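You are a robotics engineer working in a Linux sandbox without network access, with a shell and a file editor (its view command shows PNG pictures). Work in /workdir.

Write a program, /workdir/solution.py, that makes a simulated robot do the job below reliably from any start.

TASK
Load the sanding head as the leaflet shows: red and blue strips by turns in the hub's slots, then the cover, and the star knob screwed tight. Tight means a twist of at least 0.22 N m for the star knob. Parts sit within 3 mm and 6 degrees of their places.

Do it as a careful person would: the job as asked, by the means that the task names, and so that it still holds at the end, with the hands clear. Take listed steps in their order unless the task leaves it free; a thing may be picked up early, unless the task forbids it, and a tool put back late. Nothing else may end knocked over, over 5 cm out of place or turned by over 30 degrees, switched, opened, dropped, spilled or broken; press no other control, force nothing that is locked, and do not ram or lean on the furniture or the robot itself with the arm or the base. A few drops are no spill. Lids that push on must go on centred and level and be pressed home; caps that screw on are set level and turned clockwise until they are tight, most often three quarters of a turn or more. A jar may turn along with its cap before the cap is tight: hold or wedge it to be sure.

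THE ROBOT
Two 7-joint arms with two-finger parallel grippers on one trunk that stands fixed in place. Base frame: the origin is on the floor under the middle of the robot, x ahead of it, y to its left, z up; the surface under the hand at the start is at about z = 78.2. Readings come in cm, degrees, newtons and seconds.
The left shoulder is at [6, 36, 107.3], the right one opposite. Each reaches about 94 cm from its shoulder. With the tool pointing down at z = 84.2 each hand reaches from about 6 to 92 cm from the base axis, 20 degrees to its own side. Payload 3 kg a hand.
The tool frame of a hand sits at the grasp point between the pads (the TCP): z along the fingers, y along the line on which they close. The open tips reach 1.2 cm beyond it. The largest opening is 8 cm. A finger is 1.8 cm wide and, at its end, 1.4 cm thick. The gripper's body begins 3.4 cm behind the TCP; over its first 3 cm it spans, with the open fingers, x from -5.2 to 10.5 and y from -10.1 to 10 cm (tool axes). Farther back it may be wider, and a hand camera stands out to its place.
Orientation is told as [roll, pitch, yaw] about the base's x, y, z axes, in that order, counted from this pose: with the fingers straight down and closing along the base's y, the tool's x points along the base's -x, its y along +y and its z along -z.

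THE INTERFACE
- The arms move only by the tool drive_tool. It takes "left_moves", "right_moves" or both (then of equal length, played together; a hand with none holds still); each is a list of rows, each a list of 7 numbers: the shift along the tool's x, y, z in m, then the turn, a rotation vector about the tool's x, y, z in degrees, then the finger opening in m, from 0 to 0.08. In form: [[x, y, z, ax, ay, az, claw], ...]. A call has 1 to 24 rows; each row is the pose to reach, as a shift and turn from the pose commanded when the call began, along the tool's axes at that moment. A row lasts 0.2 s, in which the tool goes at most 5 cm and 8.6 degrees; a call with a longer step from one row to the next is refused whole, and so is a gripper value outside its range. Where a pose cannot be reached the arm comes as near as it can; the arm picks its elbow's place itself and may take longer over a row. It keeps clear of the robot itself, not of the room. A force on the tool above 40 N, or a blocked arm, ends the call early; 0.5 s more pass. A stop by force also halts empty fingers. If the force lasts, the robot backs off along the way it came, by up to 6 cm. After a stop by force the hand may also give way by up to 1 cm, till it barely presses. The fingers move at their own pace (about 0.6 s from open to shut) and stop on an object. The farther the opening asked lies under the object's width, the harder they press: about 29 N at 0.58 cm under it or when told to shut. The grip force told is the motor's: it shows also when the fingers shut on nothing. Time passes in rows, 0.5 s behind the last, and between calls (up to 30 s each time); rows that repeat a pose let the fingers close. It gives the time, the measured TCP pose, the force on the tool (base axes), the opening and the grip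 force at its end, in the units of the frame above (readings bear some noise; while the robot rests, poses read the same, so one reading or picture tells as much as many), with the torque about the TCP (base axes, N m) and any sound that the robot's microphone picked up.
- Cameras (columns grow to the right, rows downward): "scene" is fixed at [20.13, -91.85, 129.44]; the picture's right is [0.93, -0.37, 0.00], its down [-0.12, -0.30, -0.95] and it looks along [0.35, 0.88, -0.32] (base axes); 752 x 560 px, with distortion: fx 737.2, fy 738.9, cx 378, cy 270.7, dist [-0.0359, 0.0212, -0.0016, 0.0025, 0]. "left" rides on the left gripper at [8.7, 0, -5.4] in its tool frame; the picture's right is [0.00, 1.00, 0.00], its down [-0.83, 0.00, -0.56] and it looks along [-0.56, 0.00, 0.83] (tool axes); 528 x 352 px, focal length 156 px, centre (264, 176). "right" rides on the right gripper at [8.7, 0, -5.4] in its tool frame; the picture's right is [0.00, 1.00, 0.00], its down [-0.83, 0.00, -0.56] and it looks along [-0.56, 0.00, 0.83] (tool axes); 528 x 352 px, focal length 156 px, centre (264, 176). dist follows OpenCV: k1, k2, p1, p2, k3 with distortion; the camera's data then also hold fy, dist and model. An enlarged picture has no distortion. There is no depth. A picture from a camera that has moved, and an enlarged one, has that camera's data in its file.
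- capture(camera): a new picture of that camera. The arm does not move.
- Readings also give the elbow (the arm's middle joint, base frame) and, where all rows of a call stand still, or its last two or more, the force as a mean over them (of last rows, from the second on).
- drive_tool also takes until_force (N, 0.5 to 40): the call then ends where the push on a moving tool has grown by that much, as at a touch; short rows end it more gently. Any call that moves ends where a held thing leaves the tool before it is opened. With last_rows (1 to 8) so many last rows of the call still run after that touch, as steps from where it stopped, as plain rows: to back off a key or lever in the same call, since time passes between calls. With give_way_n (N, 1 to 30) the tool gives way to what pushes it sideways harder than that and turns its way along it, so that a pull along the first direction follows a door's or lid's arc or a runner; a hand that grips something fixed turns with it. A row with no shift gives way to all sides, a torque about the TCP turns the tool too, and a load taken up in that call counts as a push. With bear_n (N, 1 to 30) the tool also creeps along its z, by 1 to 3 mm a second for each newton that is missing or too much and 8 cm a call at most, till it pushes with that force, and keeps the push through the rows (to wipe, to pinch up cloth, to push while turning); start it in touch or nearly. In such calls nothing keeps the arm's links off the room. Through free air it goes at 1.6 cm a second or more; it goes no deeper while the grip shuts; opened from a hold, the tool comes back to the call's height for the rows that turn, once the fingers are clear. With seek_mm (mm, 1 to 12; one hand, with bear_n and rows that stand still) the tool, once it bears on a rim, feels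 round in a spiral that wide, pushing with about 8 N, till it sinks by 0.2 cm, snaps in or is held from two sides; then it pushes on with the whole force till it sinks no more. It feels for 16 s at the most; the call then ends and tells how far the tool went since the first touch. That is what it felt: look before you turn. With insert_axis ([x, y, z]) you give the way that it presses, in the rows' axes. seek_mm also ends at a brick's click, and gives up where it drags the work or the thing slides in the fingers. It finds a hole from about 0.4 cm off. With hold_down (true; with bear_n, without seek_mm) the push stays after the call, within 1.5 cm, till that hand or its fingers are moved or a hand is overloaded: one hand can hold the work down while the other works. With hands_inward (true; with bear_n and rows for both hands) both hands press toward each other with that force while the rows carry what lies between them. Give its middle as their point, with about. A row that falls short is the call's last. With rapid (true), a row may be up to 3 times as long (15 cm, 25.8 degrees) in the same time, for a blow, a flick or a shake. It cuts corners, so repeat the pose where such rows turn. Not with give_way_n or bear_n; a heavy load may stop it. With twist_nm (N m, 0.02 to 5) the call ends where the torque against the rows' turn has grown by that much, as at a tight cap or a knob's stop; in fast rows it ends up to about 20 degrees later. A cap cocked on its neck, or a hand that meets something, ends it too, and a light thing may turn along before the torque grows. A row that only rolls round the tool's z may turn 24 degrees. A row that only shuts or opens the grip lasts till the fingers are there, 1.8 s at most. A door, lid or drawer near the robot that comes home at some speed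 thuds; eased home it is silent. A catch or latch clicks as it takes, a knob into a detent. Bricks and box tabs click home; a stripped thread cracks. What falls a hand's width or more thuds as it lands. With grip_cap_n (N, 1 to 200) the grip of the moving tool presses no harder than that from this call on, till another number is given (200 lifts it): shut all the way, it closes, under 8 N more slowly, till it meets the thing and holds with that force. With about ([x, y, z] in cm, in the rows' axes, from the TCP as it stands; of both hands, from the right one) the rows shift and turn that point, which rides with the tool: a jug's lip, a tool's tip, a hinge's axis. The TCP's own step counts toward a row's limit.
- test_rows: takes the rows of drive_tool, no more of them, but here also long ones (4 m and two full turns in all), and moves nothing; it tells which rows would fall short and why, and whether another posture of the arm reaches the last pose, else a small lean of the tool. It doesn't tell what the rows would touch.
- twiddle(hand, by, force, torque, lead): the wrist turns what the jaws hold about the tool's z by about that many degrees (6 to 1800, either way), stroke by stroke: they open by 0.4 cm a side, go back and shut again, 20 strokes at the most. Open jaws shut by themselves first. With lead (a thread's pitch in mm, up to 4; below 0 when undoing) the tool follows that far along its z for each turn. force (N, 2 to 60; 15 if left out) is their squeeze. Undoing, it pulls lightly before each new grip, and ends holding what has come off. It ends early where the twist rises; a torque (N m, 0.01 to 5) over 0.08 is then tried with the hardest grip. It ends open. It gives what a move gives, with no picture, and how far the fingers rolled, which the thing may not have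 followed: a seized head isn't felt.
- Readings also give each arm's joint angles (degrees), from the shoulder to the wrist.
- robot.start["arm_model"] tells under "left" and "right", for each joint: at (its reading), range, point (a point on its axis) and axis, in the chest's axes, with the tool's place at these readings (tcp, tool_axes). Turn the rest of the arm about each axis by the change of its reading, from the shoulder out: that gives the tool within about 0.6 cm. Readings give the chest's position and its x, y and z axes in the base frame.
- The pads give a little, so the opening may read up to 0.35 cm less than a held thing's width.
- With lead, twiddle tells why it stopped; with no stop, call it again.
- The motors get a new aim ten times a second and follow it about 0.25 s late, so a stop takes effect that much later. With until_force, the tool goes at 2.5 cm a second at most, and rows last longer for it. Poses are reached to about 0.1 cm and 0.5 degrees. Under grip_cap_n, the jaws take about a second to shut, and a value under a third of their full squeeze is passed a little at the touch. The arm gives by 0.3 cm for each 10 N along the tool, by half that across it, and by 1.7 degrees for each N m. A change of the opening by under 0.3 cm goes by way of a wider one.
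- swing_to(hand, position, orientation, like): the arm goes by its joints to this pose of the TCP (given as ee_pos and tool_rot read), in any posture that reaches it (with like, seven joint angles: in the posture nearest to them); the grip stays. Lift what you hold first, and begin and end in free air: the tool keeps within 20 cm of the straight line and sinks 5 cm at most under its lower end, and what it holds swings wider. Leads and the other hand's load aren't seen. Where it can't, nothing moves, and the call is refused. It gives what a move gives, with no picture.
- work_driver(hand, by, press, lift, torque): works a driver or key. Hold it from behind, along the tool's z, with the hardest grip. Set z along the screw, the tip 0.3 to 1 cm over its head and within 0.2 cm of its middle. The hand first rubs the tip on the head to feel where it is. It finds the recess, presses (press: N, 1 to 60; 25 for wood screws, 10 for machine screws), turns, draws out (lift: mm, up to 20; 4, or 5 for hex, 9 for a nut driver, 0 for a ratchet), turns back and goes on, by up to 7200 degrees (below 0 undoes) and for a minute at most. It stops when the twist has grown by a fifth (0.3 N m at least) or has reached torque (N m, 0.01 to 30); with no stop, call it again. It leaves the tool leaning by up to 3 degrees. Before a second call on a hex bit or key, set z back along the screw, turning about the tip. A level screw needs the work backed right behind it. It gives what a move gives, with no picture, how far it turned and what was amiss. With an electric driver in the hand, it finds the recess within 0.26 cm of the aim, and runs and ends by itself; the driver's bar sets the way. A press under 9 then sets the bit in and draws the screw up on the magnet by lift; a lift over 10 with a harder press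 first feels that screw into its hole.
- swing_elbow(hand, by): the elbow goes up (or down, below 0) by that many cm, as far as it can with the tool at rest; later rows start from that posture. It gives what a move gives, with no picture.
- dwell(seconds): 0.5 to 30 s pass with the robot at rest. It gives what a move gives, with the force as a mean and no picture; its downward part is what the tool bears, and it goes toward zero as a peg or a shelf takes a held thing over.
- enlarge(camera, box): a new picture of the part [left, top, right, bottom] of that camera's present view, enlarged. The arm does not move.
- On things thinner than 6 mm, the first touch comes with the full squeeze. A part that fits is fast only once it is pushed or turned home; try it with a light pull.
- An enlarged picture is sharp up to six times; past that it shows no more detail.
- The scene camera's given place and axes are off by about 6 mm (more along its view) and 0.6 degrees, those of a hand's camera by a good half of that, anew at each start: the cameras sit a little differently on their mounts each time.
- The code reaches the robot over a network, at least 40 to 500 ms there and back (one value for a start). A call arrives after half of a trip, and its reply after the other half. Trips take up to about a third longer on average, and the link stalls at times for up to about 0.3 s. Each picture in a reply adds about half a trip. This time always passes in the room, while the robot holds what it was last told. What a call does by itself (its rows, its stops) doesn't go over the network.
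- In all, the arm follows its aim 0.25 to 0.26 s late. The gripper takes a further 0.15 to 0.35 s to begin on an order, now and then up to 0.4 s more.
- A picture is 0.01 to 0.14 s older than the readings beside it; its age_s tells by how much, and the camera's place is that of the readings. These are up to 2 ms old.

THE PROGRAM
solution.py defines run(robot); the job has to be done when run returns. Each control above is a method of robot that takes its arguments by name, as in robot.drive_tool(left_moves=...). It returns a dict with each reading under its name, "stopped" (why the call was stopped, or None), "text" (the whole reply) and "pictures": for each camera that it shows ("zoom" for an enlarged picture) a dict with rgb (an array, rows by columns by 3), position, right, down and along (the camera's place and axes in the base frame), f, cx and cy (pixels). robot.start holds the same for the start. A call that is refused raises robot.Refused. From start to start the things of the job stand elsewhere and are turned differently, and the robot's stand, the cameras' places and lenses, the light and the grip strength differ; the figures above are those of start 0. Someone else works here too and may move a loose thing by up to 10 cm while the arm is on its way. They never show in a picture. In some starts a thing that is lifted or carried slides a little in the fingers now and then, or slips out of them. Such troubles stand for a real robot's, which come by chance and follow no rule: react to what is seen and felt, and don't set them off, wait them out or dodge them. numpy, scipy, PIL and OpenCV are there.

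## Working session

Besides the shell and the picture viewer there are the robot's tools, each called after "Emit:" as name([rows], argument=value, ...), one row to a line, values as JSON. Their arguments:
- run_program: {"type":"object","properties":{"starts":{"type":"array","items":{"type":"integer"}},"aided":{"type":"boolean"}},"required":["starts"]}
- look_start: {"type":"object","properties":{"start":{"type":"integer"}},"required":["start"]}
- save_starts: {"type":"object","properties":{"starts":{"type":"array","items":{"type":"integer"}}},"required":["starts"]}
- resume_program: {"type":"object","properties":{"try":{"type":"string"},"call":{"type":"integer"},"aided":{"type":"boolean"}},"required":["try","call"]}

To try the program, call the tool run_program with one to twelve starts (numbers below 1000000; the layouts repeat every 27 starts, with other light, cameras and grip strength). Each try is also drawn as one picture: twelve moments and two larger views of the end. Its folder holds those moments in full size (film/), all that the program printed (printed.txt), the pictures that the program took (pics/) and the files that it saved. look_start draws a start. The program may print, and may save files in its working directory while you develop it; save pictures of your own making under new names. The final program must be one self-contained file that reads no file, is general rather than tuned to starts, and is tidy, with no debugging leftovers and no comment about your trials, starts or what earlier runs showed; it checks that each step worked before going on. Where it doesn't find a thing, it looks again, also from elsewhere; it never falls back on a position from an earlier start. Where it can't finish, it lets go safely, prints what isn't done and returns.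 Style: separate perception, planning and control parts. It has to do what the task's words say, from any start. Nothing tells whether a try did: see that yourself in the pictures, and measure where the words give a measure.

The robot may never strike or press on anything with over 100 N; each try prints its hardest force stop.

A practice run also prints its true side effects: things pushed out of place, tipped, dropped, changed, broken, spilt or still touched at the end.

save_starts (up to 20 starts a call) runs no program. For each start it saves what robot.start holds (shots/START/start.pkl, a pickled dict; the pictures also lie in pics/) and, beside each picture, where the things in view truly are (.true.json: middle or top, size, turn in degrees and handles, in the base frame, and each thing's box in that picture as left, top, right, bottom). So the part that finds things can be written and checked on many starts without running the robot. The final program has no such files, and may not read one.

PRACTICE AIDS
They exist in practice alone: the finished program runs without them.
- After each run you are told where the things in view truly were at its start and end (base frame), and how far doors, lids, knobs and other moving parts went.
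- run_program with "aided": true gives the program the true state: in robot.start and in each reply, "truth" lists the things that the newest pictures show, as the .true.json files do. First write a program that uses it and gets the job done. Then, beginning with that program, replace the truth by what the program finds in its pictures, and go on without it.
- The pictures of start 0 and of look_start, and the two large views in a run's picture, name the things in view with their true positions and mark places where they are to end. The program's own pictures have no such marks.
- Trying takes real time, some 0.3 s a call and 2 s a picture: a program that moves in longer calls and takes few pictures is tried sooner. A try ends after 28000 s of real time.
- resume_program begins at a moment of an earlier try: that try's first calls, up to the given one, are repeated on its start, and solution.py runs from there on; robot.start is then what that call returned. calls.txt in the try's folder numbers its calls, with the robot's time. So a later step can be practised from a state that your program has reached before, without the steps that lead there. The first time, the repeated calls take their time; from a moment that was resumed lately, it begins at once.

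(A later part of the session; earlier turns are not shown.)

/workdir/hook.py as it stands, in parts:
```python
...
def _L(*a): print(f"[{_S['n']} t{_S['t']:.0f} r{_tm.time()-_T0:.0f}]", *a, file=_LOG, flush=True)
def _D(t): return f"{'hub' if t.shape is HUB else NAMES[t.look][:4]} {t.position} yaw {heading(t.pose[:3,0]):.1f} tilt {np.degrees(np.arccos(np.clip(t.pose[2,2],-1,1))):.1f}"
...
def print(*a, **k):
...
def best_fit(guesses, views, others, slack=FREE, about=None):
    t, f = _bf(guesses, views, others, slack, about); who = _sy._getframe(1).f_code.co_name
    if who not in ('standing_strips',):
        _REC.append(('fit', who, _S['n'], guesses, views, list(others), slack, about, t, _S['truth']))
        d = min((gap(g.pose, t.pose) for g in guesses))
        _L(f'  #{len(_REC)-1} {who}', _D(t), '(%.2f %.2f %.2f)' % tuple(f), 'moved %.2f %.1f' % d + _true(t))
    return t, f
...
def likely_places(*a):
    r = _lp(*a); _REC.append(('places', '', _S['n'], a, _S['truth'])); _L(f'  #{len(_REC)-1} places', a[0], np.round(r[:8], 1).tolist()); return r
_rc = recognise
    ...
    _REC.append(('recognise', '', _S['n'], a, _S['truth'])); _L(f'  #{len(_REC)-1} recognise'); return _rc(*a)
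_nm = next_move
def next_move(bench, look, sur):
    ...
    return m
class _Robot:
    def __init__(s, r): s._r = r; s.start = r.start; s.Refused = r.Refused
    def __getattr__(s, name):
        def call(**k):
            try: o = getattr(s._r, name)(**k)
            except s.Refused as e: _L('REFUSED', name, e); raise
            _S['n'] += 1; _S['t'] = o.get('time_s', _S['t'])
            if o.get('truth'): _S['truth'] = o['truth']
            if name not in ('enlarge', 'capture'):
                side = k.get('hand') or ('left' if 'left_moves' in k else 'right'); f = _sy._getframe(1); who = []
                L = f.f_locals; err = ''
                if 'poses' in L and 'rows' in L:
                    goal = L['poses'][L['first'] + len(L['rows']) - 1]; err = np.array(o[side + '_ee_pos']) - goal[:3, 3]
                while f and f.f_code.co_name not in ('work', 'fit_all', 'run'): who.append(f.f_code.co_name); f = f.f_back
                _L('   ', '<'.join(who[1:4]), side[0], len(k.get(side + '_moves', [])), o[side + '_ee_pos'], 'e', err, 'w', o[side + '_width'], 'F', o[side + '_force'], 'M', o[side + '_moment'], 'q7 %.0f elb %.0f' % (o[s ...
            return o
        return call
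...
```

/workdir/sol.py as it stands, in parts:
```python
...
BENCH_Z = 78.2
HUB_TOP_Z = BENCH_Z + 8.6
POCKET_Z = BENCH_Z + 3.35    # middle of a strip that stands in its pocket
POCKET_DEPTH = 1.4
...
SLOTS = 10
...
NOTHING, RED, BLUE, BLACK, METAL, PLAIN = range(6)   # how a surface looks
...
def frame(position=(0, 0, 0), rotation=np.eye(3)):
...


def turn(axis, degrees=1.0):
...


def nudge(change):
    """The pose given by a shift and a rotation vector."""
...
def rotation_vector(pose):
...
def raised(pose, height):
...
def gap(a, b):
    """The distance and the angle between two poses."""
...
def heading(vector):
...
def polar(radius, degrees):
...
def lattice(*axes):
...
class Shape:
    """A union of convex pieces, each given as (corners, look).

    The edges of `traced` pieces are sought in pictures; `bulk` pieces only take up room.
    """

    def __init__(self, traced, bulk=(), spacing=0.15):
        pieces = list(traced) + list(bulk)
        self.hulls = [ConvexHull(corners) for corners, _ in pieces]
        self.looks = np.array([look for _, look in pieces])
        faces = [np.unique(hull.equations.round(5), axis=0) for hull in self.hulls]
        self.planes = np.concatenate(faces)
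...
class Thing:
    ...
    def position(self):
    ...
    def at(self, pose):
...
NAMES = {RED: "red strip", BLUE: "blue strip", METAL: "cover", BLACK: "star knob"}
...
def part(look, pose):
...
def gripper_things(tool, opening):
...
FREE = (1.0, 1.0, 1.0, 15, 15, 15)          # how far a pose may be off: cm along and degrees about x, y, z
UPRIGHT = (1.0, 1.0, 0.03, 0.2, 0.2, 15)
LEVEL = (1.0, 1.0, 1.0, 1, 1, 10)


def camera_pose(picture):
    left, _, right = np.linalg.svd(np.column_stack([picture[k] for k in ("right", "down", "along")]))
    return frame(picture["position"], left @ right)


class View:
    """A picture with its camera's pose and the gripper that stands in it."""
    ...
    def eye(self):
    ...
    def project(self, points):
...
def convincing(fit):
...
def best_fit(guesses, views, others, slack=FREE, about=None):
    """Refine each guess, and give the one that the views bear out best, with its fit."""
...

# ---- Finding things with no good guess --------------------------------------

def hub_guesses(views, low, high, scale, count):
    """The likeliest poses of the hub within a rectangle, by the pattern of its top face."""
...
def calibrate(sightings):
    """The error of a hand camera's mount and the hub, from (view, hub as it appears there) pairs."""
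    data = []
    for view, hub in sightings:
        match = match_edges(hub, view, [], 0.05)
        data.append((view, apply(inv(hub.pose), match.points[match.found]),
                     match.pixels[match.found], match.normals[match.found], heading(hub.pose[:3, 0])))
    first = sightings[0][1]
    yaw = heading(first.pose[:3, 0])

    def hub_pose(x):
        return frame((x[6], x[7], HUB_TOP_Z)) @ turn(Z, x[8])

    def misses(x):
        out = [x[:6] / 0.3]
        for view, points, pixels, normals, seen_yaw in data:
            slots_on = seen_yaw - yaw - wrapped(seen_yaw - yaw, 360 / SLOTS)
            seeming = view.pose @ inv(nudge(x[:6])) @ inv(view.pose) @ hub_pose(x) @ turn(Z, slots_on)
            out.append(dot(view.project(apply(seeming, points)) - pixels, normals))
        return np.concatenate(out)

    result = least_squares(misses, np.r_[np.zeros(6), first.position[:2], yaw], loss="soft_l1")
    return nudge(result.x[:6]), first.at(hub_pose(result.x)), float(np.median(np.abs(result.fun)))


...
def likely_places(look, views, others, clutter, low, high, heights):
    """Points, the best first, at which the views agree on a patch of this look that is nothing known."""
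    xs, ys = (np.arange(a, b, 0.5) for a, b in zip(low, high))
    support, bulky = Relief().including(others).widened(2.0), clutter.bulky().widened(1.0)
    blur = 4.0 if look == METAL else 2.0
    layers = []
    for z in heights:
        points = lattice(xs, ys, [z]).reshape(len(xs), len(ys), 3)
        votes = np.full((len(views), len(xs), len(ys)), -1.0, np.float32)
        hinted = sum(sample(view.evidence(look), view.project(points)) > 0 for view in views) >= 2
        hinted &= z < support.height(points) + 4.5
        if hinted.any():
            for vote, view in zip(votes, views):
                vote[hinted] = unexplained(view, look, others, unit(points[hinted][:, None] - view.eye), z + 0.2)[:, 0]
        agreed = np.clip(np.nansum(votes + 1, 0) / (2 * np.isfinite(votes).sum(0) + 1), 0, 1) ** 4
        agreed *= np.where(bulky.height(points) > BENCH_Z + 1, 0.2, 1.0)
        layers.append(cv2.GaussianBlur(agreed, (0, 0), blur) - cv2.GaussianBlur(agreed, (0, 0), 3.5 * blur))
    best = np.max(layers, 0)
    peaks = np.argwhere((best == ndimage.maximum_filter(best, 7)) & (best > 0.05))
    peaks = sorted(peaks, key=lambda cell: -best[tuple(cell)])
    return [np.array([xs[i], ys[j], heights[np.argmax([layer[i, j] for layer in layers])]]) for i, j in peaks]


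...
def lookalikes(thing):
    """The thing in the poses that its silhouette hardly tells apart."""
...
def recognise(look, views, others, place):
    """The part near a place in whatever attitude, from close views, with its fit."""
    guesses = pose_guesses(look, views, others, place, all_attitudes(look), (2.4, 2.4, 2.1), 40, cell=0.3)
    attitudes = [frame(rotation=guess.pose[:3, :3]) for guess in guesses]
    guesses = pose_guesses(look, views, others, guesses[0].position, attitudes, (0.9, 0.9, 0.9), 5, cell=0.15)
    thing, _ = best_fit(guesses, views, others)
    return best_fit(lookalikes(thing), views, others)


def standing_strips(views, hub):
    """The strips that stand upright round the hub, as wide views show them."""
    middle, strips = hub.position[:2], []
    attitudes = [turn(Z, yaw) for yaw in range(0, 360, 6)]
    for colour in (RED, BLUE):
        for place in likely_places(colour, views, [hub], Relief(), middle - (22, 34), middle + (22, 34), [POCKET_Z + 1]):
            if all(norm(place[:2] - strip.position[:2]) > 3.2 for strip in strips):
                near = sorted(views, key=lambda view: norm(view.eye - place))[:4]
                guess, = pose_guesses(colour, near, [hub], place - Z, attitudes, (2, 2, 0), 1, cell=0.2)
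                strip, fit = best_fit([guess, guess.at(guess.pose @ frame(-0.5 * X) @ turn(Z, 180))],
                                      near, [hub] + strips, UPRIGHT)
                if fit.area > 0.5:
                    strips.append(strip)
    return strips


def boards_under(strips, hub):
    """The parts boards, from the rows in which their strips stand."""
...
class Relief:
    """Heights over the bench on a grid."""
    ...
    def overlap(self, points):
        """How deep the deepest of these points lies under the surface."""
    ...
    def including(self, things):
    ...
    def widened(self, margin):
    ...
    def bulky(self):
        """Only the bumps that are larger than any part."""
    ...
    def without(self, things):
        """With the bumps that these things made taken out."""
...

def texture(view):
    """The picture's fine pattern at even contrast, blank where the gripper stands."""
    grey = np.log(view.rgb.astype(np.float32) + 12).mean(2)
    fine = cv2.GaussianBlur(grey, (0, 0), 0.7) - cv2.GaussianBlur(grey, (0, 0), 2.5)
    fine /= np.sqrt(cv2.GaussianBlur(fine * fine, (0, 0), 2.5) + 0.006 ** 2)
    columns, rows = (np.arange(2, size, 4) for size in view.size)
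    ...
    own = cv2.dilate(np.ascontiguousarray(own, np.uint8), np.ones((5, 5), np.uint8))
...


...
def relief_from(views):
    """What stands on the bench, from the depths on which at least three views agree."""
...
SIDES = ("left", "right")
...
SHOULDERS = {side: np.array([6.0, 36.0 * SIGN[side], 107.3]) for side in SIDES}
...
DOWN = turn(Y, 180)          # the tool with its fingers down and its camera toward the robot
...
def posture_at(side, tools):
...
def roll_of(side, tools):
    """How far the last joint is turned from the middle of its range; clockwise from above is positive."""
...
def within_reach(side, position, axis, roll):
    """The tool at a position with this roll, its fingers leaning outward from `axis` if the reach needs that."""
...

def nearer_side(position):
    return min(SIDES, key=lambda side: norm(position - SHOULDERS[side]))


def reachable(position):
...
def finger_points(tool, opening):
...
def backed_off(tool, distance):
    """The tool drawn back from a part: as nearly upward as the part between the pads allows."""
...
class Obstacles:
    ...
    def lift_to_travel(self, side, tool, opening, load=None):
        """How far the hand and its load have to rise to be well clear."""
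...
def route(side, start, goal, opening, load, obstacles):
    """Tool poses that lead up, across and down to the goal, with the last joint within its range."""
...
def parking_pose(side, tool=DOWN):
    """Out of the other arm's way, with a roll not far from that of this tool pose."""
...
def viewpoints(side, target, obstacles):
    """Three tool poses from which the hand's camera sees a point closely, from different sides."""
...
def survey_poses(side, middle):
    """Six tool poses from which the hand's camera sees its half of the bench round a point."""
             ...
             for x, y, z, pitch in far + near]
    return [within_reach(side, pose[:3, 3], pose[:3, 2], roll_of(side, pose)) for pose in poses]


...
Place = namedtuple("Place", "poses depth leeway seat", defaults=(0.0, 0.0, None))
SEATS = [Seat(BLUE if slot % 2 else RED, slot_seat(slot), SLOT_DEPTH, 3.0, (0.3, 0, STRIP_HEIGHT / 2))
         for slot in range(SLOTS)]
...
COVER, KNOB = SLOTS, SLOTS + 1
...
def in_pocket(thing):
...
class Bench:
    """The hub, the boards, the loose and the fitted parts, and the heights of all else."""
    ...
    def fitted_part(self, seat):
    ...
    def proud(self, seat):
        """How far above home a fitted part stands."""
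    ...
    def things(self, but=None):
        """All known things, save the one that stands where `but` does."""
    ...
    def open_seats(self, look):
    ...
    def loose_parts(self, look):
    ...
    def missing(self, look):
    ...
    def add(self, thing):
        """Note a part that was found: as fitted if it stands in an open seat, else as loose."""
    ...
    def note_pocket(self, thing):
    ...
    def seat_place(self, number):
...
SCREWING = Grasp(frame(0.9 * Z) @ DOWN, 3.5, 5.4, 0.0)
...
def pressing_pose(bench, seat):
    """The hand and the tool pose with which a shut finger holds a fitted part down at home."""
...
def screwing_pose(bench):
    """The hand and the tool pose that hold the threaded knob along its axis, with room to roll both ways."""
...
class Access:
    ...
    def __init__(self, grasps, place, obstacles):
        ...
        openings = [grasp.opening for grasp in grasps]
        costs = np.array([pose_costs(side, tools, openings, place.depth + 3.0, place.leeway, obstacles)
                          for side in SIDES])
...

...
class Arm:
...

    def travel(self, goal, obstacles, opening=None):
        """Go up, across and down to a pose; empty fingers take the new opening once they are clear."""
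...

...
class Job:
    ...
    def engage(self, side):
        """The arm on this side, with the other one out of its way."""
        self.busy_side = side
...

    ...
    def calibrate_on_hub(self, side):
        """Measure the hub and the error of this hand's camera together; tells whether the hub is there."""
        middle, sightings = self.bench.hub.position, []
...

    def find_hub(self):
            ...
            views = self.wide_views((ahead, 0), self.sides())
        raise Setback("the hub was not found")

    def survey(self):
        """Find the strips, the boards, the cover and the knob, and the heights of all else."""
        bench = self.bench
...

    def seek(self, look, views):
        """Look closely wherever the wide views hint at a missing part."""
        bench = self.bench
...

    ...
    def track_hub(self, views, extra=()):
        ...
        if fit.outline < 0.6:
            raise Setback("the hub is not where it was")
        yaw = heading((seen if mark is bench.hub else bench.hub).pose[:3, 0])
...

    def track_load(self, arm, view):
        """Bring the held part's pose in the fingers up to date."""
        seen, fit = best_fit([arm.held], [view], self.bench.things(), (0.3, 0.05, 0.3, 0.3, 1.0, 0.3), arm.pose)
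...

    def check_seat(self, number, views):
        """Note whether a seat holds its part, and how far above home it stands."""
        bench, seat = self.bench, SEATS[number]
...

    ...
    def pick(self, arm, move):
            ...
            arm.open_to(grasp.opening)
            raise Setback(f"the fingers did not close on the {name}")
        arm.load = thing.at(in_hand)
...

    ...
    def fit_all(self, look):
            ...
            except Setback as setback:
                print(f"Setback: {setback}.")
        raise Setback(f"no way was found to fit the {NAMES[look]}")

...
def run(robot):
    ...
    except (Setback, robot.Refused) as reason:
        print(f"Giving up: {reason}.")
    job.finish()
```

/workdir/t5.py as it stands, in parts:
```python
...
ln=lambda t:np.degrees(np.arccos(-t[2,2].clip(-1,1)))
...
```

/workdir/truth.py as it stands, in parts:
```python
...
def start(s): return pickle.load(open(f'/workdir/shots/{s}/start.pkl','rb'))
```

```bash
cd /workdir && cat > src/d_control.py <<'E'


# =============================================================================
# Control: moving, gripping and taking pictures with one arm
# =============================================================================

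ROWS_PER_CALL = 24
FULL_OPENING = 8.0
THREAD_LEAD_MM = 1.25


class Setback(Exception):
    """A step did not work out; the job looks again and plans anew."""


def between(start, goal, pace, turn_pace=7.0):
    """Poses along the straight way to the goal, one for each row."""
    step = inv(start) @ goal
    change = np.r_[step[:3, 3], rotation_vector(step)]
    count = max(1, math.ceil(max(norm(change[:3]) / pace, norm(change[3:]) / turn_pace)))
    return [start @ nudge(change * (k + 1) / count) for k in range(count)]


class Arm:
    """One arm with its gripper and camera. Moves count from the measured pose, so errors do not add up."""

    def __init__(self, robot, side):
        self.robot, self.side = robot, side
        self._read(robot.start)
        self.lens = View(robot.start["pictures"][side])
        self.mount = inv(self.pose) @ self.lens.pose
        self.mount_error = np.eye(4)
        self.opening = min(self.width, FULL_OPENING)
        self.load = None             # the held part, with its pose in the tool's frame

    @property
    def held(self):
        return self.load.at(self.pose @ self.load.pose)

    @property
    def _downward(self):
        return (-self.pose[2, :3]).tolist()

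    def _read(self, reply):
        position, angles, self.width, self.moment, self.elbow = (
            reply[f"{self.side}_{name}"] for name in ("ee_pos", "tool_rot", "width", "moment", "elbow"))
        self.pose = frame(position, Rotation.from_euler("xyz", angles, degrees=True).as_matrix()) @ DOWN

    def _call(self, control, **arguments):
        """Use one of the robot's controls; gives its reason if it stopped early."""
        try:
            reply = getattr(self.robot, control)(**arguments)
        except self.robot.Refused as refusal:
            raise Setback(f"a move was refused: {refusal}") from refusal
        self._read(reply)
        if self.load and (self.width < 0.3 or "left the tool" in (reply["stopped"] or "")):
            lost, self.load = self.load, None
            raise Setback(f"the {NAMES[lost.look]} slipped out of the fingers")
        return reply["stopped"]

    def _play(self, poses, **options):
        """Run through the poses, a row each; gives the robot's reason if it stopped early."""
        for first in range(0, len(poses), ROWS_PER_CALL):
            batch = np.array(poses[first:first + ROWS_PER_CALL])
            rows = [np.r_[step[:3, 3] / 100, rotation_vector(step), self.opening / 100].tolist()
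                    for step in inv(self.pose) @ batch]
            stopped = self._call("drive_tool", **{f"{self.side}_moves": rows}, **options)
            if stopped:
                return stopped
            distance, angle = gap(self.pose, batch[-1])
            if not options and (distance > 1.5 or angle > 3):
                raise Setback(f"the {self.side} arm fell short by {distance:.1f} cm and {angle:.0f} degrees")
        return None

    def _through(self, legs):
        poses = [self.pose]
        for goal, pace in legs:
            poses += between(poses[-1], goal, pace)
        return poses[1:] + poses[-1:]

    # ---- Through free air ------------------------------------------------------

    def glide(self, *goals, pace=3.5):
        stopped = self._play(self._through((goal, pace) for goal in goals))
        if stopped:
            raise Setback(f"the {self.side} arm was stopped: {stopped}")

    def rise(self, height):
        self.glide(raised(self.pose, height), pace=1.2)

    def travel(self, goal, obstacles, opening=None):
        """Go up, across and down to a pose; empty fingers take the new opening once they are clear."""
        if opening is not None:
            lift = obstacles.lift_to_travel(self.side, self.pose, max(opening, self.width))
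            if lift > 0.8:
                above = raised(self.pose, lift)
                self.glide(within_reach(self.side, above[:3, 3], above[:3, 2], roll_of(self.side, above)), pace=1.2)
            self.opening = opening
        self.glide(*route(self.side, self.pose, goal, max(self.opening, self.width), self.load, obstacles))

    def raise_elbow(self):
        self._call("swing_elbow", hand=self.side, by=20)

    def open_to(self, opening):
        self.load, self.opening = None, opening
        self._play([self.pose])

    # ---- In touch ----------------------------------------------------------------

    def feel(self, legs, force):
        """Move along (pose, pace) legs until the tool meets something; tells whether it did."""
        return self._play(self._through(legs), until_force=force) is not None

    def insert(self, home, depth, short):
        """Lower the held part toward its home, feeling for the hole if need be. Gives the height that is left.

        The hole is `depth` deep, and the hand is to stay `short` above home.
        """
        stages = [(depth - 0.6, 0.15), (short + 0.35, 0.4)] if depth > 1.2 else []
        if short == 0:
            stages.append((-0.35, 0.15))

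        def height():
            return self.pose[2, 3] - home[2, 3]

        def lower():
            self.feel([(raised(home, level), pace) for level, pace in stages if level < height()], 7.0)

        self.glide(raised(home, max(depth, short) + 0.35), pace=1.0)
        lower()
        if depth and height() > max(depth - 0.6, 0.8 * depth):
            self._play([self.pose] * 2, bear_n=8, seek_mm=4, insert_axis=self._downward)
            lower()
        return height()

    def holds_fast(self):
        """Whether the held part withstands a light pull."""
        level = self.pose[2, 3]
        return self.feel([(raised(self.pose, 0.9), 0.1)], 3.0) and self.pose[2, 3] < level + 0.3

    def drag(self, shift):
        """Draw along what the fingertips rest on."""
        self._play(between(self.pose, frame(shift) @ self.pose, 0.22), bear_n=4, insert_axis=self._downward)

    def spin_down(self):
        """Turn what lies between the fingers down its thread; tells whether it then came to bear."""
        return any(self._call("twiddle", hand=self.side, by=900, force=20, torque=0.08, lead=THREAD_LEAD_MM)
                   for _ in range(6))

    def tighten(self, wanted):
        """Turn on in small steps, pressing down so that the work stays put. Gives the twist reached, in N m."""
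        self._play([self.pose] * 8, bear_n=20)
        twists = [0.0, 0.0]
        while len(twists) < 32 and min(twists[-2:]) < wanted:
            self._play([self.pose @ turn(Z, angle) for angle in (1, 2, 2)], bear_n=20)
            twists.append(-self.pose[:3, 2] @ self.moment)
        return min(twists[-2:])

    # ---- Pictures ------------------------------------------------------------------

    def look(self, points=None):
        """A view by the hand's camera: the whole picture, or enlarged so that it just takes in these points."""
        if points is None:
            picture = self.robot.capture(camera=self.side)["pictures"][self.side]
        else:
            self.lens.pose = self.pose @ self.mount @ self.mount_error
            pixels = np.clip(self.lens.project(points), 8, self.lens.size - 8)
            box = np.r_[pixels.min(0) - 8, pixels.max(0) + 8].astype(int).tolist()
            picture = self.robot.enlarge(camera=self.side, box=box)["pictures"]["zoom"]
        self.pose = camera_pose(picture) @ inv(self.mount)
        return View(picture, self.mount_error, gripper_things(self.pose, self.width))
E
cat > src/e_job.py <<'E'


# =============================================================================
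# The job
# =============================================================================

STAGES = ((RED, BLUE), (METAL,), (BLACK,))
HOVER = 4.5                  # the hand looks at a part from this far above its grasp
SEATED = 0.2                 # a part this close above its seat counts as home
TIGHT_NM, AIMED_NM = 0.28, 0.36      # the twist that is taken as tight, and the one that is aimed at


class DeadEnd(Exception):
    """The job cannot be finished."""


def round_about(point, radius):
    return point + np.column_stack([polar(radius, np.arange(0, 360, 30)), np.zeros(12)])


class Job:
    def __init__(self, robot):
        self.robot = robot
        self.arms = {side: Arm(robot, side) for side in SIDES}
        self.bench = Bench()
        self.busy_side = SIDES[0]
        self.lost_at = {}            # look: where a part of it went missing
        self.false_leads = []        # (look, place) at which a close look found nothing
        self.hub_lost = False
        self.twist = 0.0

    # ---- Arms ----------------------------------------------------------------

    def park(self, arm):
        if gap(arm.pose, parking_pose(arm.side))[0] > 2:
            arm.travel(parking_pose(arm.side, arm.pose), self.bench.obstacles())
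            if arm.elbow[2] < SHOULDERS[arm.side][2] + 24:
                arm.raise_elbow()

    def engage(self, side):
        """The arm on this side, with the other one out of its way."""
        self.busy_side = side
        for arm in self.arms.values():
            if arm.side != side:
                self.park(arm)
        return self.arms[side]

    def sides(self, first=None):
        return sorted(SIDES, key=lambda side: side != (first or self.busy_side))

    # ---- Finding things --------------------------------------------------------

    def close_views(self, side, point, radius):
        arm, obstacles = self.engage(side), self.bench.obstacles()
        poses = viewpoints(side, point, obstacles)
        for pose in poses[::-1] if roll_of(side, arm.pose) > 0 else poses:
            arm.travel(pose, obstacles, FULL_OPENING)
            yield arm.look(round_about(point, radius))

    def wide_views(self, middle, sides):
        views, obstacles = [], self.bench.obstacles()
        for side in sides:
            arm = self.engage(side)
            for pose in survey_poses(side, middle):
                arm.travel(pose, obstacles, FULL_OPENING)
                views.append(arm.look())
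        return views

    def calibrate_on_hub(self, side):
        """Measure the hub and the error of this hand's camera together; tells whether the hub is there."""
        middle, sightings = self.bench.hub.position, []
        for view in self.close_views(side, middle, 5.5):
            hub, fit = best_fit(hub_guesses([view], middle[:2] - 3, middle[:2] + 3, 10, 1), [view], [], LEVEL)
            if fit.outline < 0.6:
                return False
            sightings.append((view, hub))
        self.arms[side].mount_error, self.bench.hub = calibrate(sightings)
        return True

    def find_hub(self):
        views = [View(self.robot.start["pictures"][side]) for side in SIDES]
        for ahead in (None, 60, 72, 50):
            if ahead:
                views = self.wide_views((ahead, 0), self.sides())
            for guess in hub_guesses(views, (40, -40), (90, 40), 5, 2):
                self.bench.hub = guess
                if all(self.calibrate_on_hub(side) for side in self.sides()):
                    return
        raise DeadEnd("the hub was not found")

    def find_hub_again(self):
        bench = self.bench
        last = bench.hub
        views = self.wide_views(last.position, self.sides()[:1])
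        guesses = hub_guesses(views, last.position[:2] - 12, last.position[:2] + 12, 5, 2)
        for guess in guesses + [last]:
            bench.hub = last.at(frame(guess.position, last.pose[:3, :3]))
            if self.track_hub(list(self.close_views(self.busy_side, guess.position, 6.5))):
                return
        raise Setback("the hub was not found again")

    def survey(self):
        """Find the strips, the boards, the cover and the knob, and the heights of all else."""
        bench = self.bench
        views = self.wide_views(bench.hub.position, self.sides())
        bench.loose = standing_strips(views, bench.hub)
        bench.boards = boards_under(bench.loose, bench.hub)
        bench.clutter = relief_from(views).without(bench.things())
        for look in (METAL, BLACK, RED, BLUE):
            self.seek(look, views, bench.hub.position)
        bench.boards = boards_under([thing for thing in bench.loose if in_pocket(thing)], bench.hub)
        bench.clutter = bench.clutter.tidied(bench.things())

    def seek(self, look, views, near):
        """Look closely wherever the wide views hint at a missing part."""
        bench = self.bench
        if not bench.missing(look):
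            return
        middle = bench.hub.position[:2]
        heights = BENCH_Z + np.array([0.6, 1.4, 2.4, 3.5, 5.0, 7.0, 9.3])
        leads = likely_places(look, views, bench.things(), bench.clutter, middle - (36, 50), middle + (22, 50), heights)

        def promise(lead):
            score, place = lead
            tried = sum(kind == look and norm((place - other)[:2]) < 4 for kind, other in self.false_leads)
            return score / (1 + (norm((place - near)[:2]) / 20) ** 2) / (1 + 4 * tried)

        for _, place in sorted((lead for lead in leads if reachable(lead[1])), key=promise, reverse=True)[:3]:
            if bench.missing(look):
                close = list(self.close_views(nearer_side(place), place, 6.0))
                thing, fit = recognise(look, close, bench.things(), place)
                if convincing(fit):
                    bench.add(thing)
                else:
                    self.false_leads.append((look, place))

    def search(self, look, near, shifts=(0,)):
        """Find a missing part by new wide views, taken from so far ahead of the hub."""
        for shift, side in itertools.product(shifts, self.sides(nearer_side(near - self.bench.hub.position * Y))):
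            if self.bench.missing(look):
                self.seek(look, self.wide_views(self.bench.hub.position + shift * X, [side]), near)

    # ---- Keeping track -----------------------------------------------------------

    def track_hub(self, views, extra=()):
        """Bring the hub's pose up to date from views of its face, or of the cover on it; tells whether it is there."""
        bench = self.bench
        mark = bench.fitted_part(COVER) if COVER in bench.fitted else bench.hub
        seen, fit = track(mark, views, bench.things(but=mark) + list(extra), (1, 1, 0.03, 0.1, 0.1, 5), SHOVED)
        self.hub_lost = fit.outline < 0.6
        if not self.hub_lost:
            yaw = heading((seen if mark is bench.hub else bench.hub).pose[:3, 0])
            bench.hub = bench.hub.at(frame((*seen.position[:2], HUB_TOP_Z)) @ turn(Z, yaw))
        return not self.hub_lost

    def track_load(self, arm, view):
        """Bring the held part's pose in the fingers up to date."""
        seen, fit = track(arm.held, [view], self.bench.things(), (0.3, 0.05, 0.3, 0.3, 1.0, 0.3), SLID, arm.pose)
        if convincing(fit):
            arm.load = seen.at(inv(arm.pose) @ seen.pose)

    def check_seat(self, number, views):
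        """Note whether a seat holds its part, and how far above home it stands."""
        bench, seat = self.bench, SEATS[number]
        bench.fitted.pop(number, None)
        homes = bench.seat_place(number).poses[:4 if number == KNOB else 1]
        guesses = [part(seat.look, raised(home, height)) for home in homes for height in np.arange(0, seat.depth, 0.6)]
        seen, fit = best_fit(guesses, views, bench.things(), (0.03, 0.03, 0.5, 0.3, 0.3, 10 if number == KNOB else 2))
        if convincing(fit):
            bench.fitted[number] = inv(bench.hub.pose) @ seen.pose

    def inspect_head(self, seats):
        """Check these seats from three sides."""
        views = list(self.close_views(self.busy_side, self.bench.hub.position, 8.5))
        if not self.track_hub(views):
            raise Setback("the hub is not where it was")
        for number in seats:
            self.check_seat(number, views)

    def inspect_seat(self, arm, number):
        """Check a seat from where the hand is, and from three sides unless that shows all to be well."""
        bench = self.bench
        home = part(SEATS[number].look, bench.hub.pose @ SEATS[number].pose)
        self.check_seat(number, [arm.look(np.concatenate([home.corners, home.corners + 2.5 * Z]))])
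        if number not in bench.fitted or bench.proud(number) > SEATED:
            bench.fitted.setdefault(number, SEATS[number].pose)
            self.inspect_head([number])

    # ---- Taking a part up and putting it down --------------------------------------

    def sight(self, arm, thing):
        """The loose part as the hand sees it from above."""
        axes = frame(thing.position) @ turn(Z, heading(arm.pose[:3, 1]))
        view = arm.look(np.concatenate([thing.corners + shift for shift in round_about(0, 0.7)]))
        seen, fit = track(thing, [view], self.bench.things(), (1, 1, 0.03, 0.3, 2, 15), SHOVED, axes)
        if not convincing(fit):
            raise Setback(f"the {NAMES[thing.look]} is not where it was")
        return seen.at(frame(seen.position, thing.pose[:3, :3])) if thing.look == METAL else seen

    def close_on(self, arm, thing, grasp):
        """From above, bring the fingers round a part and shut them."""
        tool, name = thing.pose @ grasp.tool, NAMES[thing.look]
        stages = (2.8, 0.5), (0.4, 0.45), (-0.55 if grasp.grazing else 0.0, 0.15)
        arm.feel([(backed_off(tool, distance), pace) for distance, pace in stages], 4.0)
        arrived = arm.pose[2, 3] < tool[2, 3] + 0.3
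        if arrived:
            arm.open_to(0.0)
        if not arrived or abs(arm.width - grasp.width) > 0.35:
            self.let_go(arm, grasp)
            raise Setback(f"the fingers did not close on the {name}")

    def pick(self, arm, move):
        thing = self.sight(arm, move.thing.at(move.start))
        self.bench.note_pocket(thing)
        self.close_on(arm, thing, move.grasp)
        in_hand = inv(move.grasp.tool)
        in_hand[[0, 2], 3] = (inv(arm.pose) @ thing.pose)[[0, 2], 3]      # the pads centre and square it
        arm.load = thing.at(in_hand)
        arm.rise(2.4)

    def aim(self, arm, place, goal):
        """Look at the held part and at the hub; gives the part's goal, which moves with the hub if it is a seat."""
        hub = self.bench.hub
        if place.seat is None:
            self.track_load(arm, arm.look(arm.held.corners))
            return goal
        view = arm.look(np.concatenate([arm.held.corners, round_about(hub.position, 3.7)]))
        self.track_load(arm, view)
        if not self.track_hub([view], [arm.held]):
            raise Setback("the hub is not where it was")
        return self.bench.hub.pose @ inv(hub.pose) @ goal

    def put(self, arm, place, goal):
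        """Bring the held part into a place, as deep as the fingers allow."""
        obstacles = self.bench.obstacles()
        for _ in range(3):
            above = raised(goal @ inv(arm.load.pose), place.depth + 1.0)
            arm.travel(raised(above, obstacles.lift_to_travel(arm.side, above, arm.width)), obstacles)
            goal = self.aim(arm, place, goal)
            home = goal @ inv(arm.load.pose)
            short = np.clip(obstacles.tight.overlap(finger_points(home, arm.width + 1.0)), 0, place.leeway)
            height = arm.insert(home, place.depth, short)
            if arm.holds_fast() if place.seat == KNOB else height < max(short + 0.6, place.depth - 1.5):
                return
            arm.glide(raised(home, place.depth + 1.0), pace=0.6)
        raise Setback(f"the {NAMES[arm.load.look]} did not go into its place")

    def let_go(self, arm, grasp):
        arm.open_to(grasp.opening)
        arm.withdraw(HOVER)

    def put_back(self, arm, move):
        """Return a held part to where it was taken from."""
        try:
            self.put(arm, Place(move.start[None], POCKET_DEPTH * in_pocket(move.thing), 0.5), move.start)
        except Setback as setback:
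            print(f"Setback: {setback}.")
        if arm.load:
            arm.feel([(raised(arm.pose, BENCH_Z - arm.pose[2, 3]), 0.3)], 3.0)
            self.let_go(arm, move.grasp)

    def transfer(self, move):
        """Take a part to its seat or to a stopover."""
        bench, look, seat = self.bench, move.thing.look, move.place.seat
        arm = self.engage(move.side)
        try:
            arm.travel(backed_off(move.start @ move.grasp.tool, HOVER), bench.obstacles(), move.grasp.opening)
            bench.loose.remove(move.thing)
            self.pick(arm, move)
            self.put(arm, move.place, move.goal)
        except Setback:
            if arm.load or arm.opening:
                bench.failures.append((move.goal if arm.load else move.start) @ move.grasp.tool)
            if arm.load:
                self.put_back(arm, move)
            raise
        finally:
            self.lost_at[look] = arm.pose[:3, 3]
        if seat is None:
            bench.loose.append(move.thing.at(move.goal))
            self.let_go(arm, move.grasp)
        else:
            bench.fitted[seat] = inv(bench.hub.pose) @ arm.held.pose
            self.let_go(arm, move.grasp)
            self.inspect_seat(arm, seat)

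    def drag(self, plan):
        """Draw a fallen part into the open, and see how it then lies."""
        bench, look = self.bench, plan.thing.look
        arm, place = self.engage(plan.side), plan.thing.position + plan.shift
        bench.failures.append(plan.tool)         # should the part stay, the next try takes another way
        arm.travel(raised(plan.tool, 2.0), bench.obstacles(), 0.0)
        bench.loose.remove(plan.thing)
        self.lost_at[look] = place
        if arm.feel([(raised(plan.tool, -1.0), 0.15)], 2.0) and arm.pose[2, 3] < plan.tool[2, 3] + 0.5:
            arm.drag(plan.shift)
        arm.withdraw(HOVER)
        thing, fit = recognise(look, list(self.close_views(arm.side, place, 6.0)), bench.things(), place)
        if convincing(fit):
            bench.add(thing)

    # ---- Bringing fitted parts home ------------------------------------------------

    def press_home(self, number):
        """Push down a part that sticks above its seat."""
        bench = self.bench
        way = pressing_pose(bench, number)
        if way is None:
            raise DeadEnd(f"no hand can press the {NAMES[SEATS[number].look]} home")
        arm, tool = self.engage(way[0]), way[1]
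        bench.failures.append(tool)
        arm.travel(raised(tool, bench.proud(number) + 1.0), bench.obstacles(), 0.0)
        arm.feel([(raised(tool, -0.3), 0.25)], 12.0)
        arm.withdraw(HOVER)
        self.inspect_head([number])

    def screw_tight(self):
        """Run the threaded knob down on the cover and tighten it."""
        bench = self.bench
        way = screwing_pose(bench)
        if way is None:
            raise DeadEnd("no hand can turn the star knob")
        arm, tool = self.engage(way[0]), way[1]
        bench.failures.append(tool)
        arm.travel(eased(arm.side, raised(tool, 2.5)), bench.obstacles(), SCREWING.opening)
        try:
            if arm.feel([(eased(arm.side, raised(tool, 1.2)), 0.3), (tool, 0.2)], 4.0):
                raise Setback("the fingers met something beside the star knob")
            if arm.spin_down():
                arm.open_to(0.0)
                if arm.width > SCREWING.width - 0.35:
                    self.twist = arm.tighten(AIMED_NM)
        finally:
            self.let_go(arm, SCREWING)
        self.inspect_head([KNOB])

    # ---- All in order ----------------------------------------------------------------

    def is_home(self, number):
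        fitted = number in self.bench.fitted and self.bench.proud(number) <= SEATED
        return fitted and (number != KNOB or self.twist >= TIGHT_NM)

    def advance(self, looks):
        """Take the next step with the parts of these looks, the first look first; tells whether there was one."""
        bench = self.bench
        for number in sorted(bench.fitted):
            if SEATS[number].look in looks and not self.is_home(number):
                self.screw_tight() if number == KNOB else self.press_home(number)
                return True
        for look in looks:
            if look in self.lost_at:
                self.search(look, self.lost_at.pop(look))
            action = next_action(bench, look) if bench.open_seats(look) else None
            if action:
                self.drag(action) if isinstance(action, Drag) else self.transfer(action)
                return True
        return False

    def take_stock(self, looks):
        """Forget where the loose parts of these looks lie, and look for them in the head and all over the bench."""
        bench = self.bench
        self.inspect_head([number for look in looks for number in bench.open_seats(look)])
        for look in looks:
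            bench.loose = [thing for thing in bench.loose if thing.look != look]
            self.search(look, bench.hub.position, shifts=(4, -14, -5))

    def complete(self, looks):
        """Bring all parts of these looks home, and look the head over."""
        seats = [number for number, seat in enumerate(SEATS) if seat.look in looks]
        stock_takings = 0
        for _ in range(4 * len(seats) + 15):
            try:
                if self.hub_lost:
                    self.find_hub_again()
                if all(map(self.is_home, seats)):
                    self.inspect_head(seats)
                    if all(map(self.is_home, seats)):
                        return
                elif not self.advance(looks):
                    if stock_takings == 2:
                        break
                    stock_takings += 1
                    self.take_stock(looks)
            except Setback as setback:
                print(f"Setback: {setback}.")
        raise DeadEnd("no way was found to go on")

    def work(self):
        self.find_hub()
        self.survey()
        for looks in STAGES:
            self.complete(looks)

    def finish(self):
        """Take the hands away, and tell how the job stands."""
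        for side in self.sides():
            try:
                self.park(self.arms[side])
            except Setback as setback:
                print(f"Setback: {setback}.")
        undone = [NAMES[seat.look] + (f" in slot {number + 1}" if number < SLOTS else "")
                  for number, seat in enumerate(SEATS) if not self.is_home(number)]
        print("Not done: " + ", ".join(undone) + "." if undone else
              f"Done: all parts are home, and the star knob is tightened to {self.twist:.2f} N m.")


def run(robot):
    job = Job(robot)
    try:
        job.work()
    except (DeadEnd, Setback, robot.Refused) as reason:
        print(f"Giving up: {reason}.")
    job.finish()
E
python3 - <<'E'
p='/workdir/src/d_control.py'; s=open(p).read()
s=s.replace('''                above = raised(self.pose, lift)
                self.glide(within_reach(self.side, above[:3, 3], above[:3, 2], roll_of(self.side, above)), pace=1.2)
''','''                self.glide(eased(self.side, raised(self.pose, lift)), pace=1.2)
''')
s=s.replace('''    def travel(self''','''    def withdraw(self, distance):
        """Back away from what lies between or under the fingers."""
        self.glide(*(eased(self.side, backed_off(self.pose, share * distance)) for share in (0.5, 1.0)), pace=1.2)

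    def travel(self''')
open(p,'w').write(s)
p='/workdir/src/c_planning.py'; s=open(p).read()
s=s.replace('''def nearer_side(''','''def eased(side, tool):
    """The tool pose, leaning outward if the reach needs that."""
    if posture_at(side, tool).spare > 0.1:
        return tool
    return within_reach(side, tool[:3, 3], tool[:3, 2], roll_of(side, tool))


def nearer_side(''')
s=s.replace("return [within_reach(side, pose[:3, 3], pose[:3, 2], roll_of(side, pose)) for pose in poses]","return [eased(side, pose) for pose in poses]")
s=s.replace("place.depth + 3.0, place.leeway","max(place.depth + 3.0, 4.5), place.leeway")
open(p,'w').write(s)

p='/workdir/src/b_perception.py'; s=open(p).read()
s=s.replace('''LEVEL = (1.0, 1.0, 1.0, 1, 1, 10)
''','''LEVEL = (1.0, 1.0, 1.0, 1, 1, 10)

# Changes of pose from which a fit is tried again if it came out poor.
SHOVED = lattice((-0.9, 0, 0.9), (-0.9, 0, 0.9), [0], [0], [0], [0])
SLID = lattice((-0.6, 0, 0.6), [0], (0, 0.7), [0], (-10, 0, 10), [0])       # between the pads, in the tool's axes
MISJUDGED = 0.8 * np.concatenate([np.eye(3, 6), -np.eye(3, 6)])
''')
s=s.replace('''# ---- Finding things with no good guess''','''def track(thing, views, others, slack, changes, about=None):
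    """The thing as the views show it near its supposed pose, with its fit."""
    about = frame(thing.position) if about is None else about
    seen, fit = best_fit([thing], views, others, slack, about)
    if sum(fit) < 2.4:
        guesses = [thing.at(about @ nudge(change) @ inv(about) @ thing.pose) for change in changes]
        rival, rival_fit = best_fit(guesses, views, others, slack, about)
        if sum(rival_fit) > sum(fit) + 0.1:
            return rival, rival_fit
    return seen, fit


# ---- Finding things with no good guess''')
s=s.replace("return nudge(result.x[:6]), first.at(hub_pose(result.x)), float(np.median(np.abs(result.fun)))","return nudge(result.x[:6]), first.at(hub_pose(result.x))")
s=s.replace('''"""Points, the best first, at which the views agree on a patch of this look that is nothing known."""''','''"""Scored points, the best first, at which the views agree on a patch of this look that is nothing known."""''')
s=s.replace("clutter.bulky().widened(1.0)","clutter.bulky().widened(2.0)")
s=s.replace('''    return [np.array([xs[i], ys[j], heights[np.argmax([layer[i, j] for layer in layers])]]) for i, j in peaks]
''','''    return [(best[i, j], np.array([xs[i], ys[j], heights[np.argmax([layer[i, j] for layer in layers])]]))
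            for i, j in peaks]
''')
s=s.replace('''    return best_fit(lookalikes(thing), views, others)
''','''    thing, _ = best_fit(lookalikes(thing), views, others)
    return track(thing, views, others, FREE, MISJUDGED, thing.pose)
''')
s=s.replace('''        for place in likely_places(colour, views, [hub], Relief(), middle - (22, 34), middle + (22, 34), [POCKET_Z + 1]):
''','''        leads = likely_places(colour, views, [hub], Relief(), middle - (22, 34), middle + (22, 34), [POCKET_Z + 1])
        for _, place in leads:
''')
s=s.replace('''

def texture(view):''','''
    def tidied(self, things):
        """With no small bumps on or near these things, and with the gaps in what is left bridged."""
        known = Relief().including(things).widened(3.0).heights > BENCH_Z
        heights = np.where(known, self.bulky().heights, self.heights)
        bridged = cv2.morphologyEx(heights, cv2.MORPH_CLOSE, cv2.getStructuringElement(cv2.MORPH_ELLIPSE, (31, 31)))
        return Relief(np.where(known, heights, bridged))


def texture(view):''')
open(p,'w').write(s)

p='/workdir/hook.py'; s=open(p).read()
s=s.replace("np.round(r[:8], 1).tolist()","[(round(float(a),2),*np.round(b,1).tolist()) for a,b in r[:6]]")
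s=s.replace("who = _sy._getframe(1).f_code.co_name\n","who = _sy._getframe(1).f_code.co_name\n    if who == 'track': who = _sy._getframe(2).f_code.co_name + ('+' if len(guesses) > 1 else '')\n")
a=s.index("_nm = next_move"); b=s.index("class _Robot")
s=s[:a]+'''_nm = next_action
def next_action(bench, look):
    _REC.append(('plan', '', _S['n'], {k: (v.copy() if isinstance(v, (list, dict)) else v) for k, v in bench.__dict__.items()}, look, {s: a.mount_error for s, a in _S['job'].arms.items()}))
    t = _tm.time(); m = _nm(bench, look); t = _tm.time() - t; ln = lambda t: np.degrees(np.arccos(-t[2, 2].clip(-1, 1)))
    stray = [_D(x) for x in bench.loose_parts(look) if not in_pocket(x) and (not m or x is not m.thing)]
    if isinstance(m, Move):
        g = m.grasp; t0 = m.start @ g.tool; t1 = m.goal @ g.tool
        _L(f"PLAN #{len(_REC)-1} {m.side} w{g.width:.1f} c{g.cost} {_D(m.thing)} -> {m.place.seat if m.place.seat is not None else _D(m.thing.at(m.goal))} lean {ln(t0):.0f}/{ln(t1):.0f} spare {posture_at(m.side,t0).spare:.1f}/{posture_at(m.side,t1).spare:.1f} roll {roll_of(m.side,t0):.0f}/{roll_of(m.side,t1):.0f} {t:.0f}s", *(['STUCK', stray] if stray else []))
    elif m: _L(f"PLAN #{len(_REC)-1} DRAG {m.side} {_D(m.thing)} by {m.shift} lean {ln(m.tool):.0f} {t:.0f}s")
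    else: _L(f'PLAN #{len(_REC)-1} none', look, *(['STUCK', stray] if stray else []))
    return m
'''+s[b:]
s=s.replace("""                L = f.f_locals; err = ''
                if 'poses' in L and 'rows' in L:
                    goal = L['poses'][L['first'] + len(L['rows']) - 1]; err = np.array(o[side + '_ee_pos']) - goal[:3, 3]
""","""                L = f.f_back.f_locals; err = ''
                if 'batch' in L: err = np.array(o[side + '_ee_pos']) - L['batch'][-1][:3, 3]
""")
s=s.replace("('work', 'fit_all', 'run'): who.append(f.f_code.co_name); f = f.f_back","('work', 'advance', 'complete', 'run'): who += [f.f_code.co_name] * (f.f_code.co_name[0] not in '_<'); f = f.f_back")
s=s.replace("who[1:4]","who[:3]")
open(p,'w').write(s)
E
./build.sh hook.py && python3 -m pyflakes sol.py 2>&1 | head; python3 t5.py 1 16 3 14 21 0
```

```text
python3.13: No module named pyflakes
start 1 [ 77.5 -10.   86.8]
   star r w3.5 c0.0 (72,-34)->11 lean 5/5 sp 15.8/6.4
   screw ('right', np.float64(4.5), np.float64(-25.0)) press [False]
  moves 12 time 9.58316946029663
start 16 [ 77.5 -10.   86.8]
   NONE 1 1
   star r w3.5 c0.0 (69,-40)->11 lean 5/5 sp 19.4/6.4
   screw ('right', np.float64(4.5), np.float64(-25.0)) press [False]
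  moves 11 time 9.345357894897461
start 3 [77.5  0.  86.8]
   star r w3.5 c0.0 (72,-29)->11 lean 10/10 sp 16.7/4.1
   screw ('left', np.float64(0.53), np.float64(18.0)) press [False]
  moves 12 time 5.543879747390747
start 14 [72.5 10.  86.8]
   star r w3.5 c0.0 (82,-25)->11 lean 10/10 sp 6.9/3.3
   screw ('left', np.float64(9.16), np.float64(24.0)) press [False]
  moves 12 time 4.811965703964233
start 21 [77.5  0.  86.8]
   star r w3.5 c0.0 (79,-27)->11 lean 10/10 sp 9.9/4.1
   screw ('left', np.float64(0.53), np.float64(18.0)) press [False]
  moves 12 time 6.167616844177246
start 0 [67.5 10.  86.8]
   star l w3.5 c0.0 (58,-17)->11 lean 5/5 sp 7.8/15.7
   screw ('left', np.float64(13.78), np.float64(22.0)) press [False]
  moves 12 time 6.140945911407471
```

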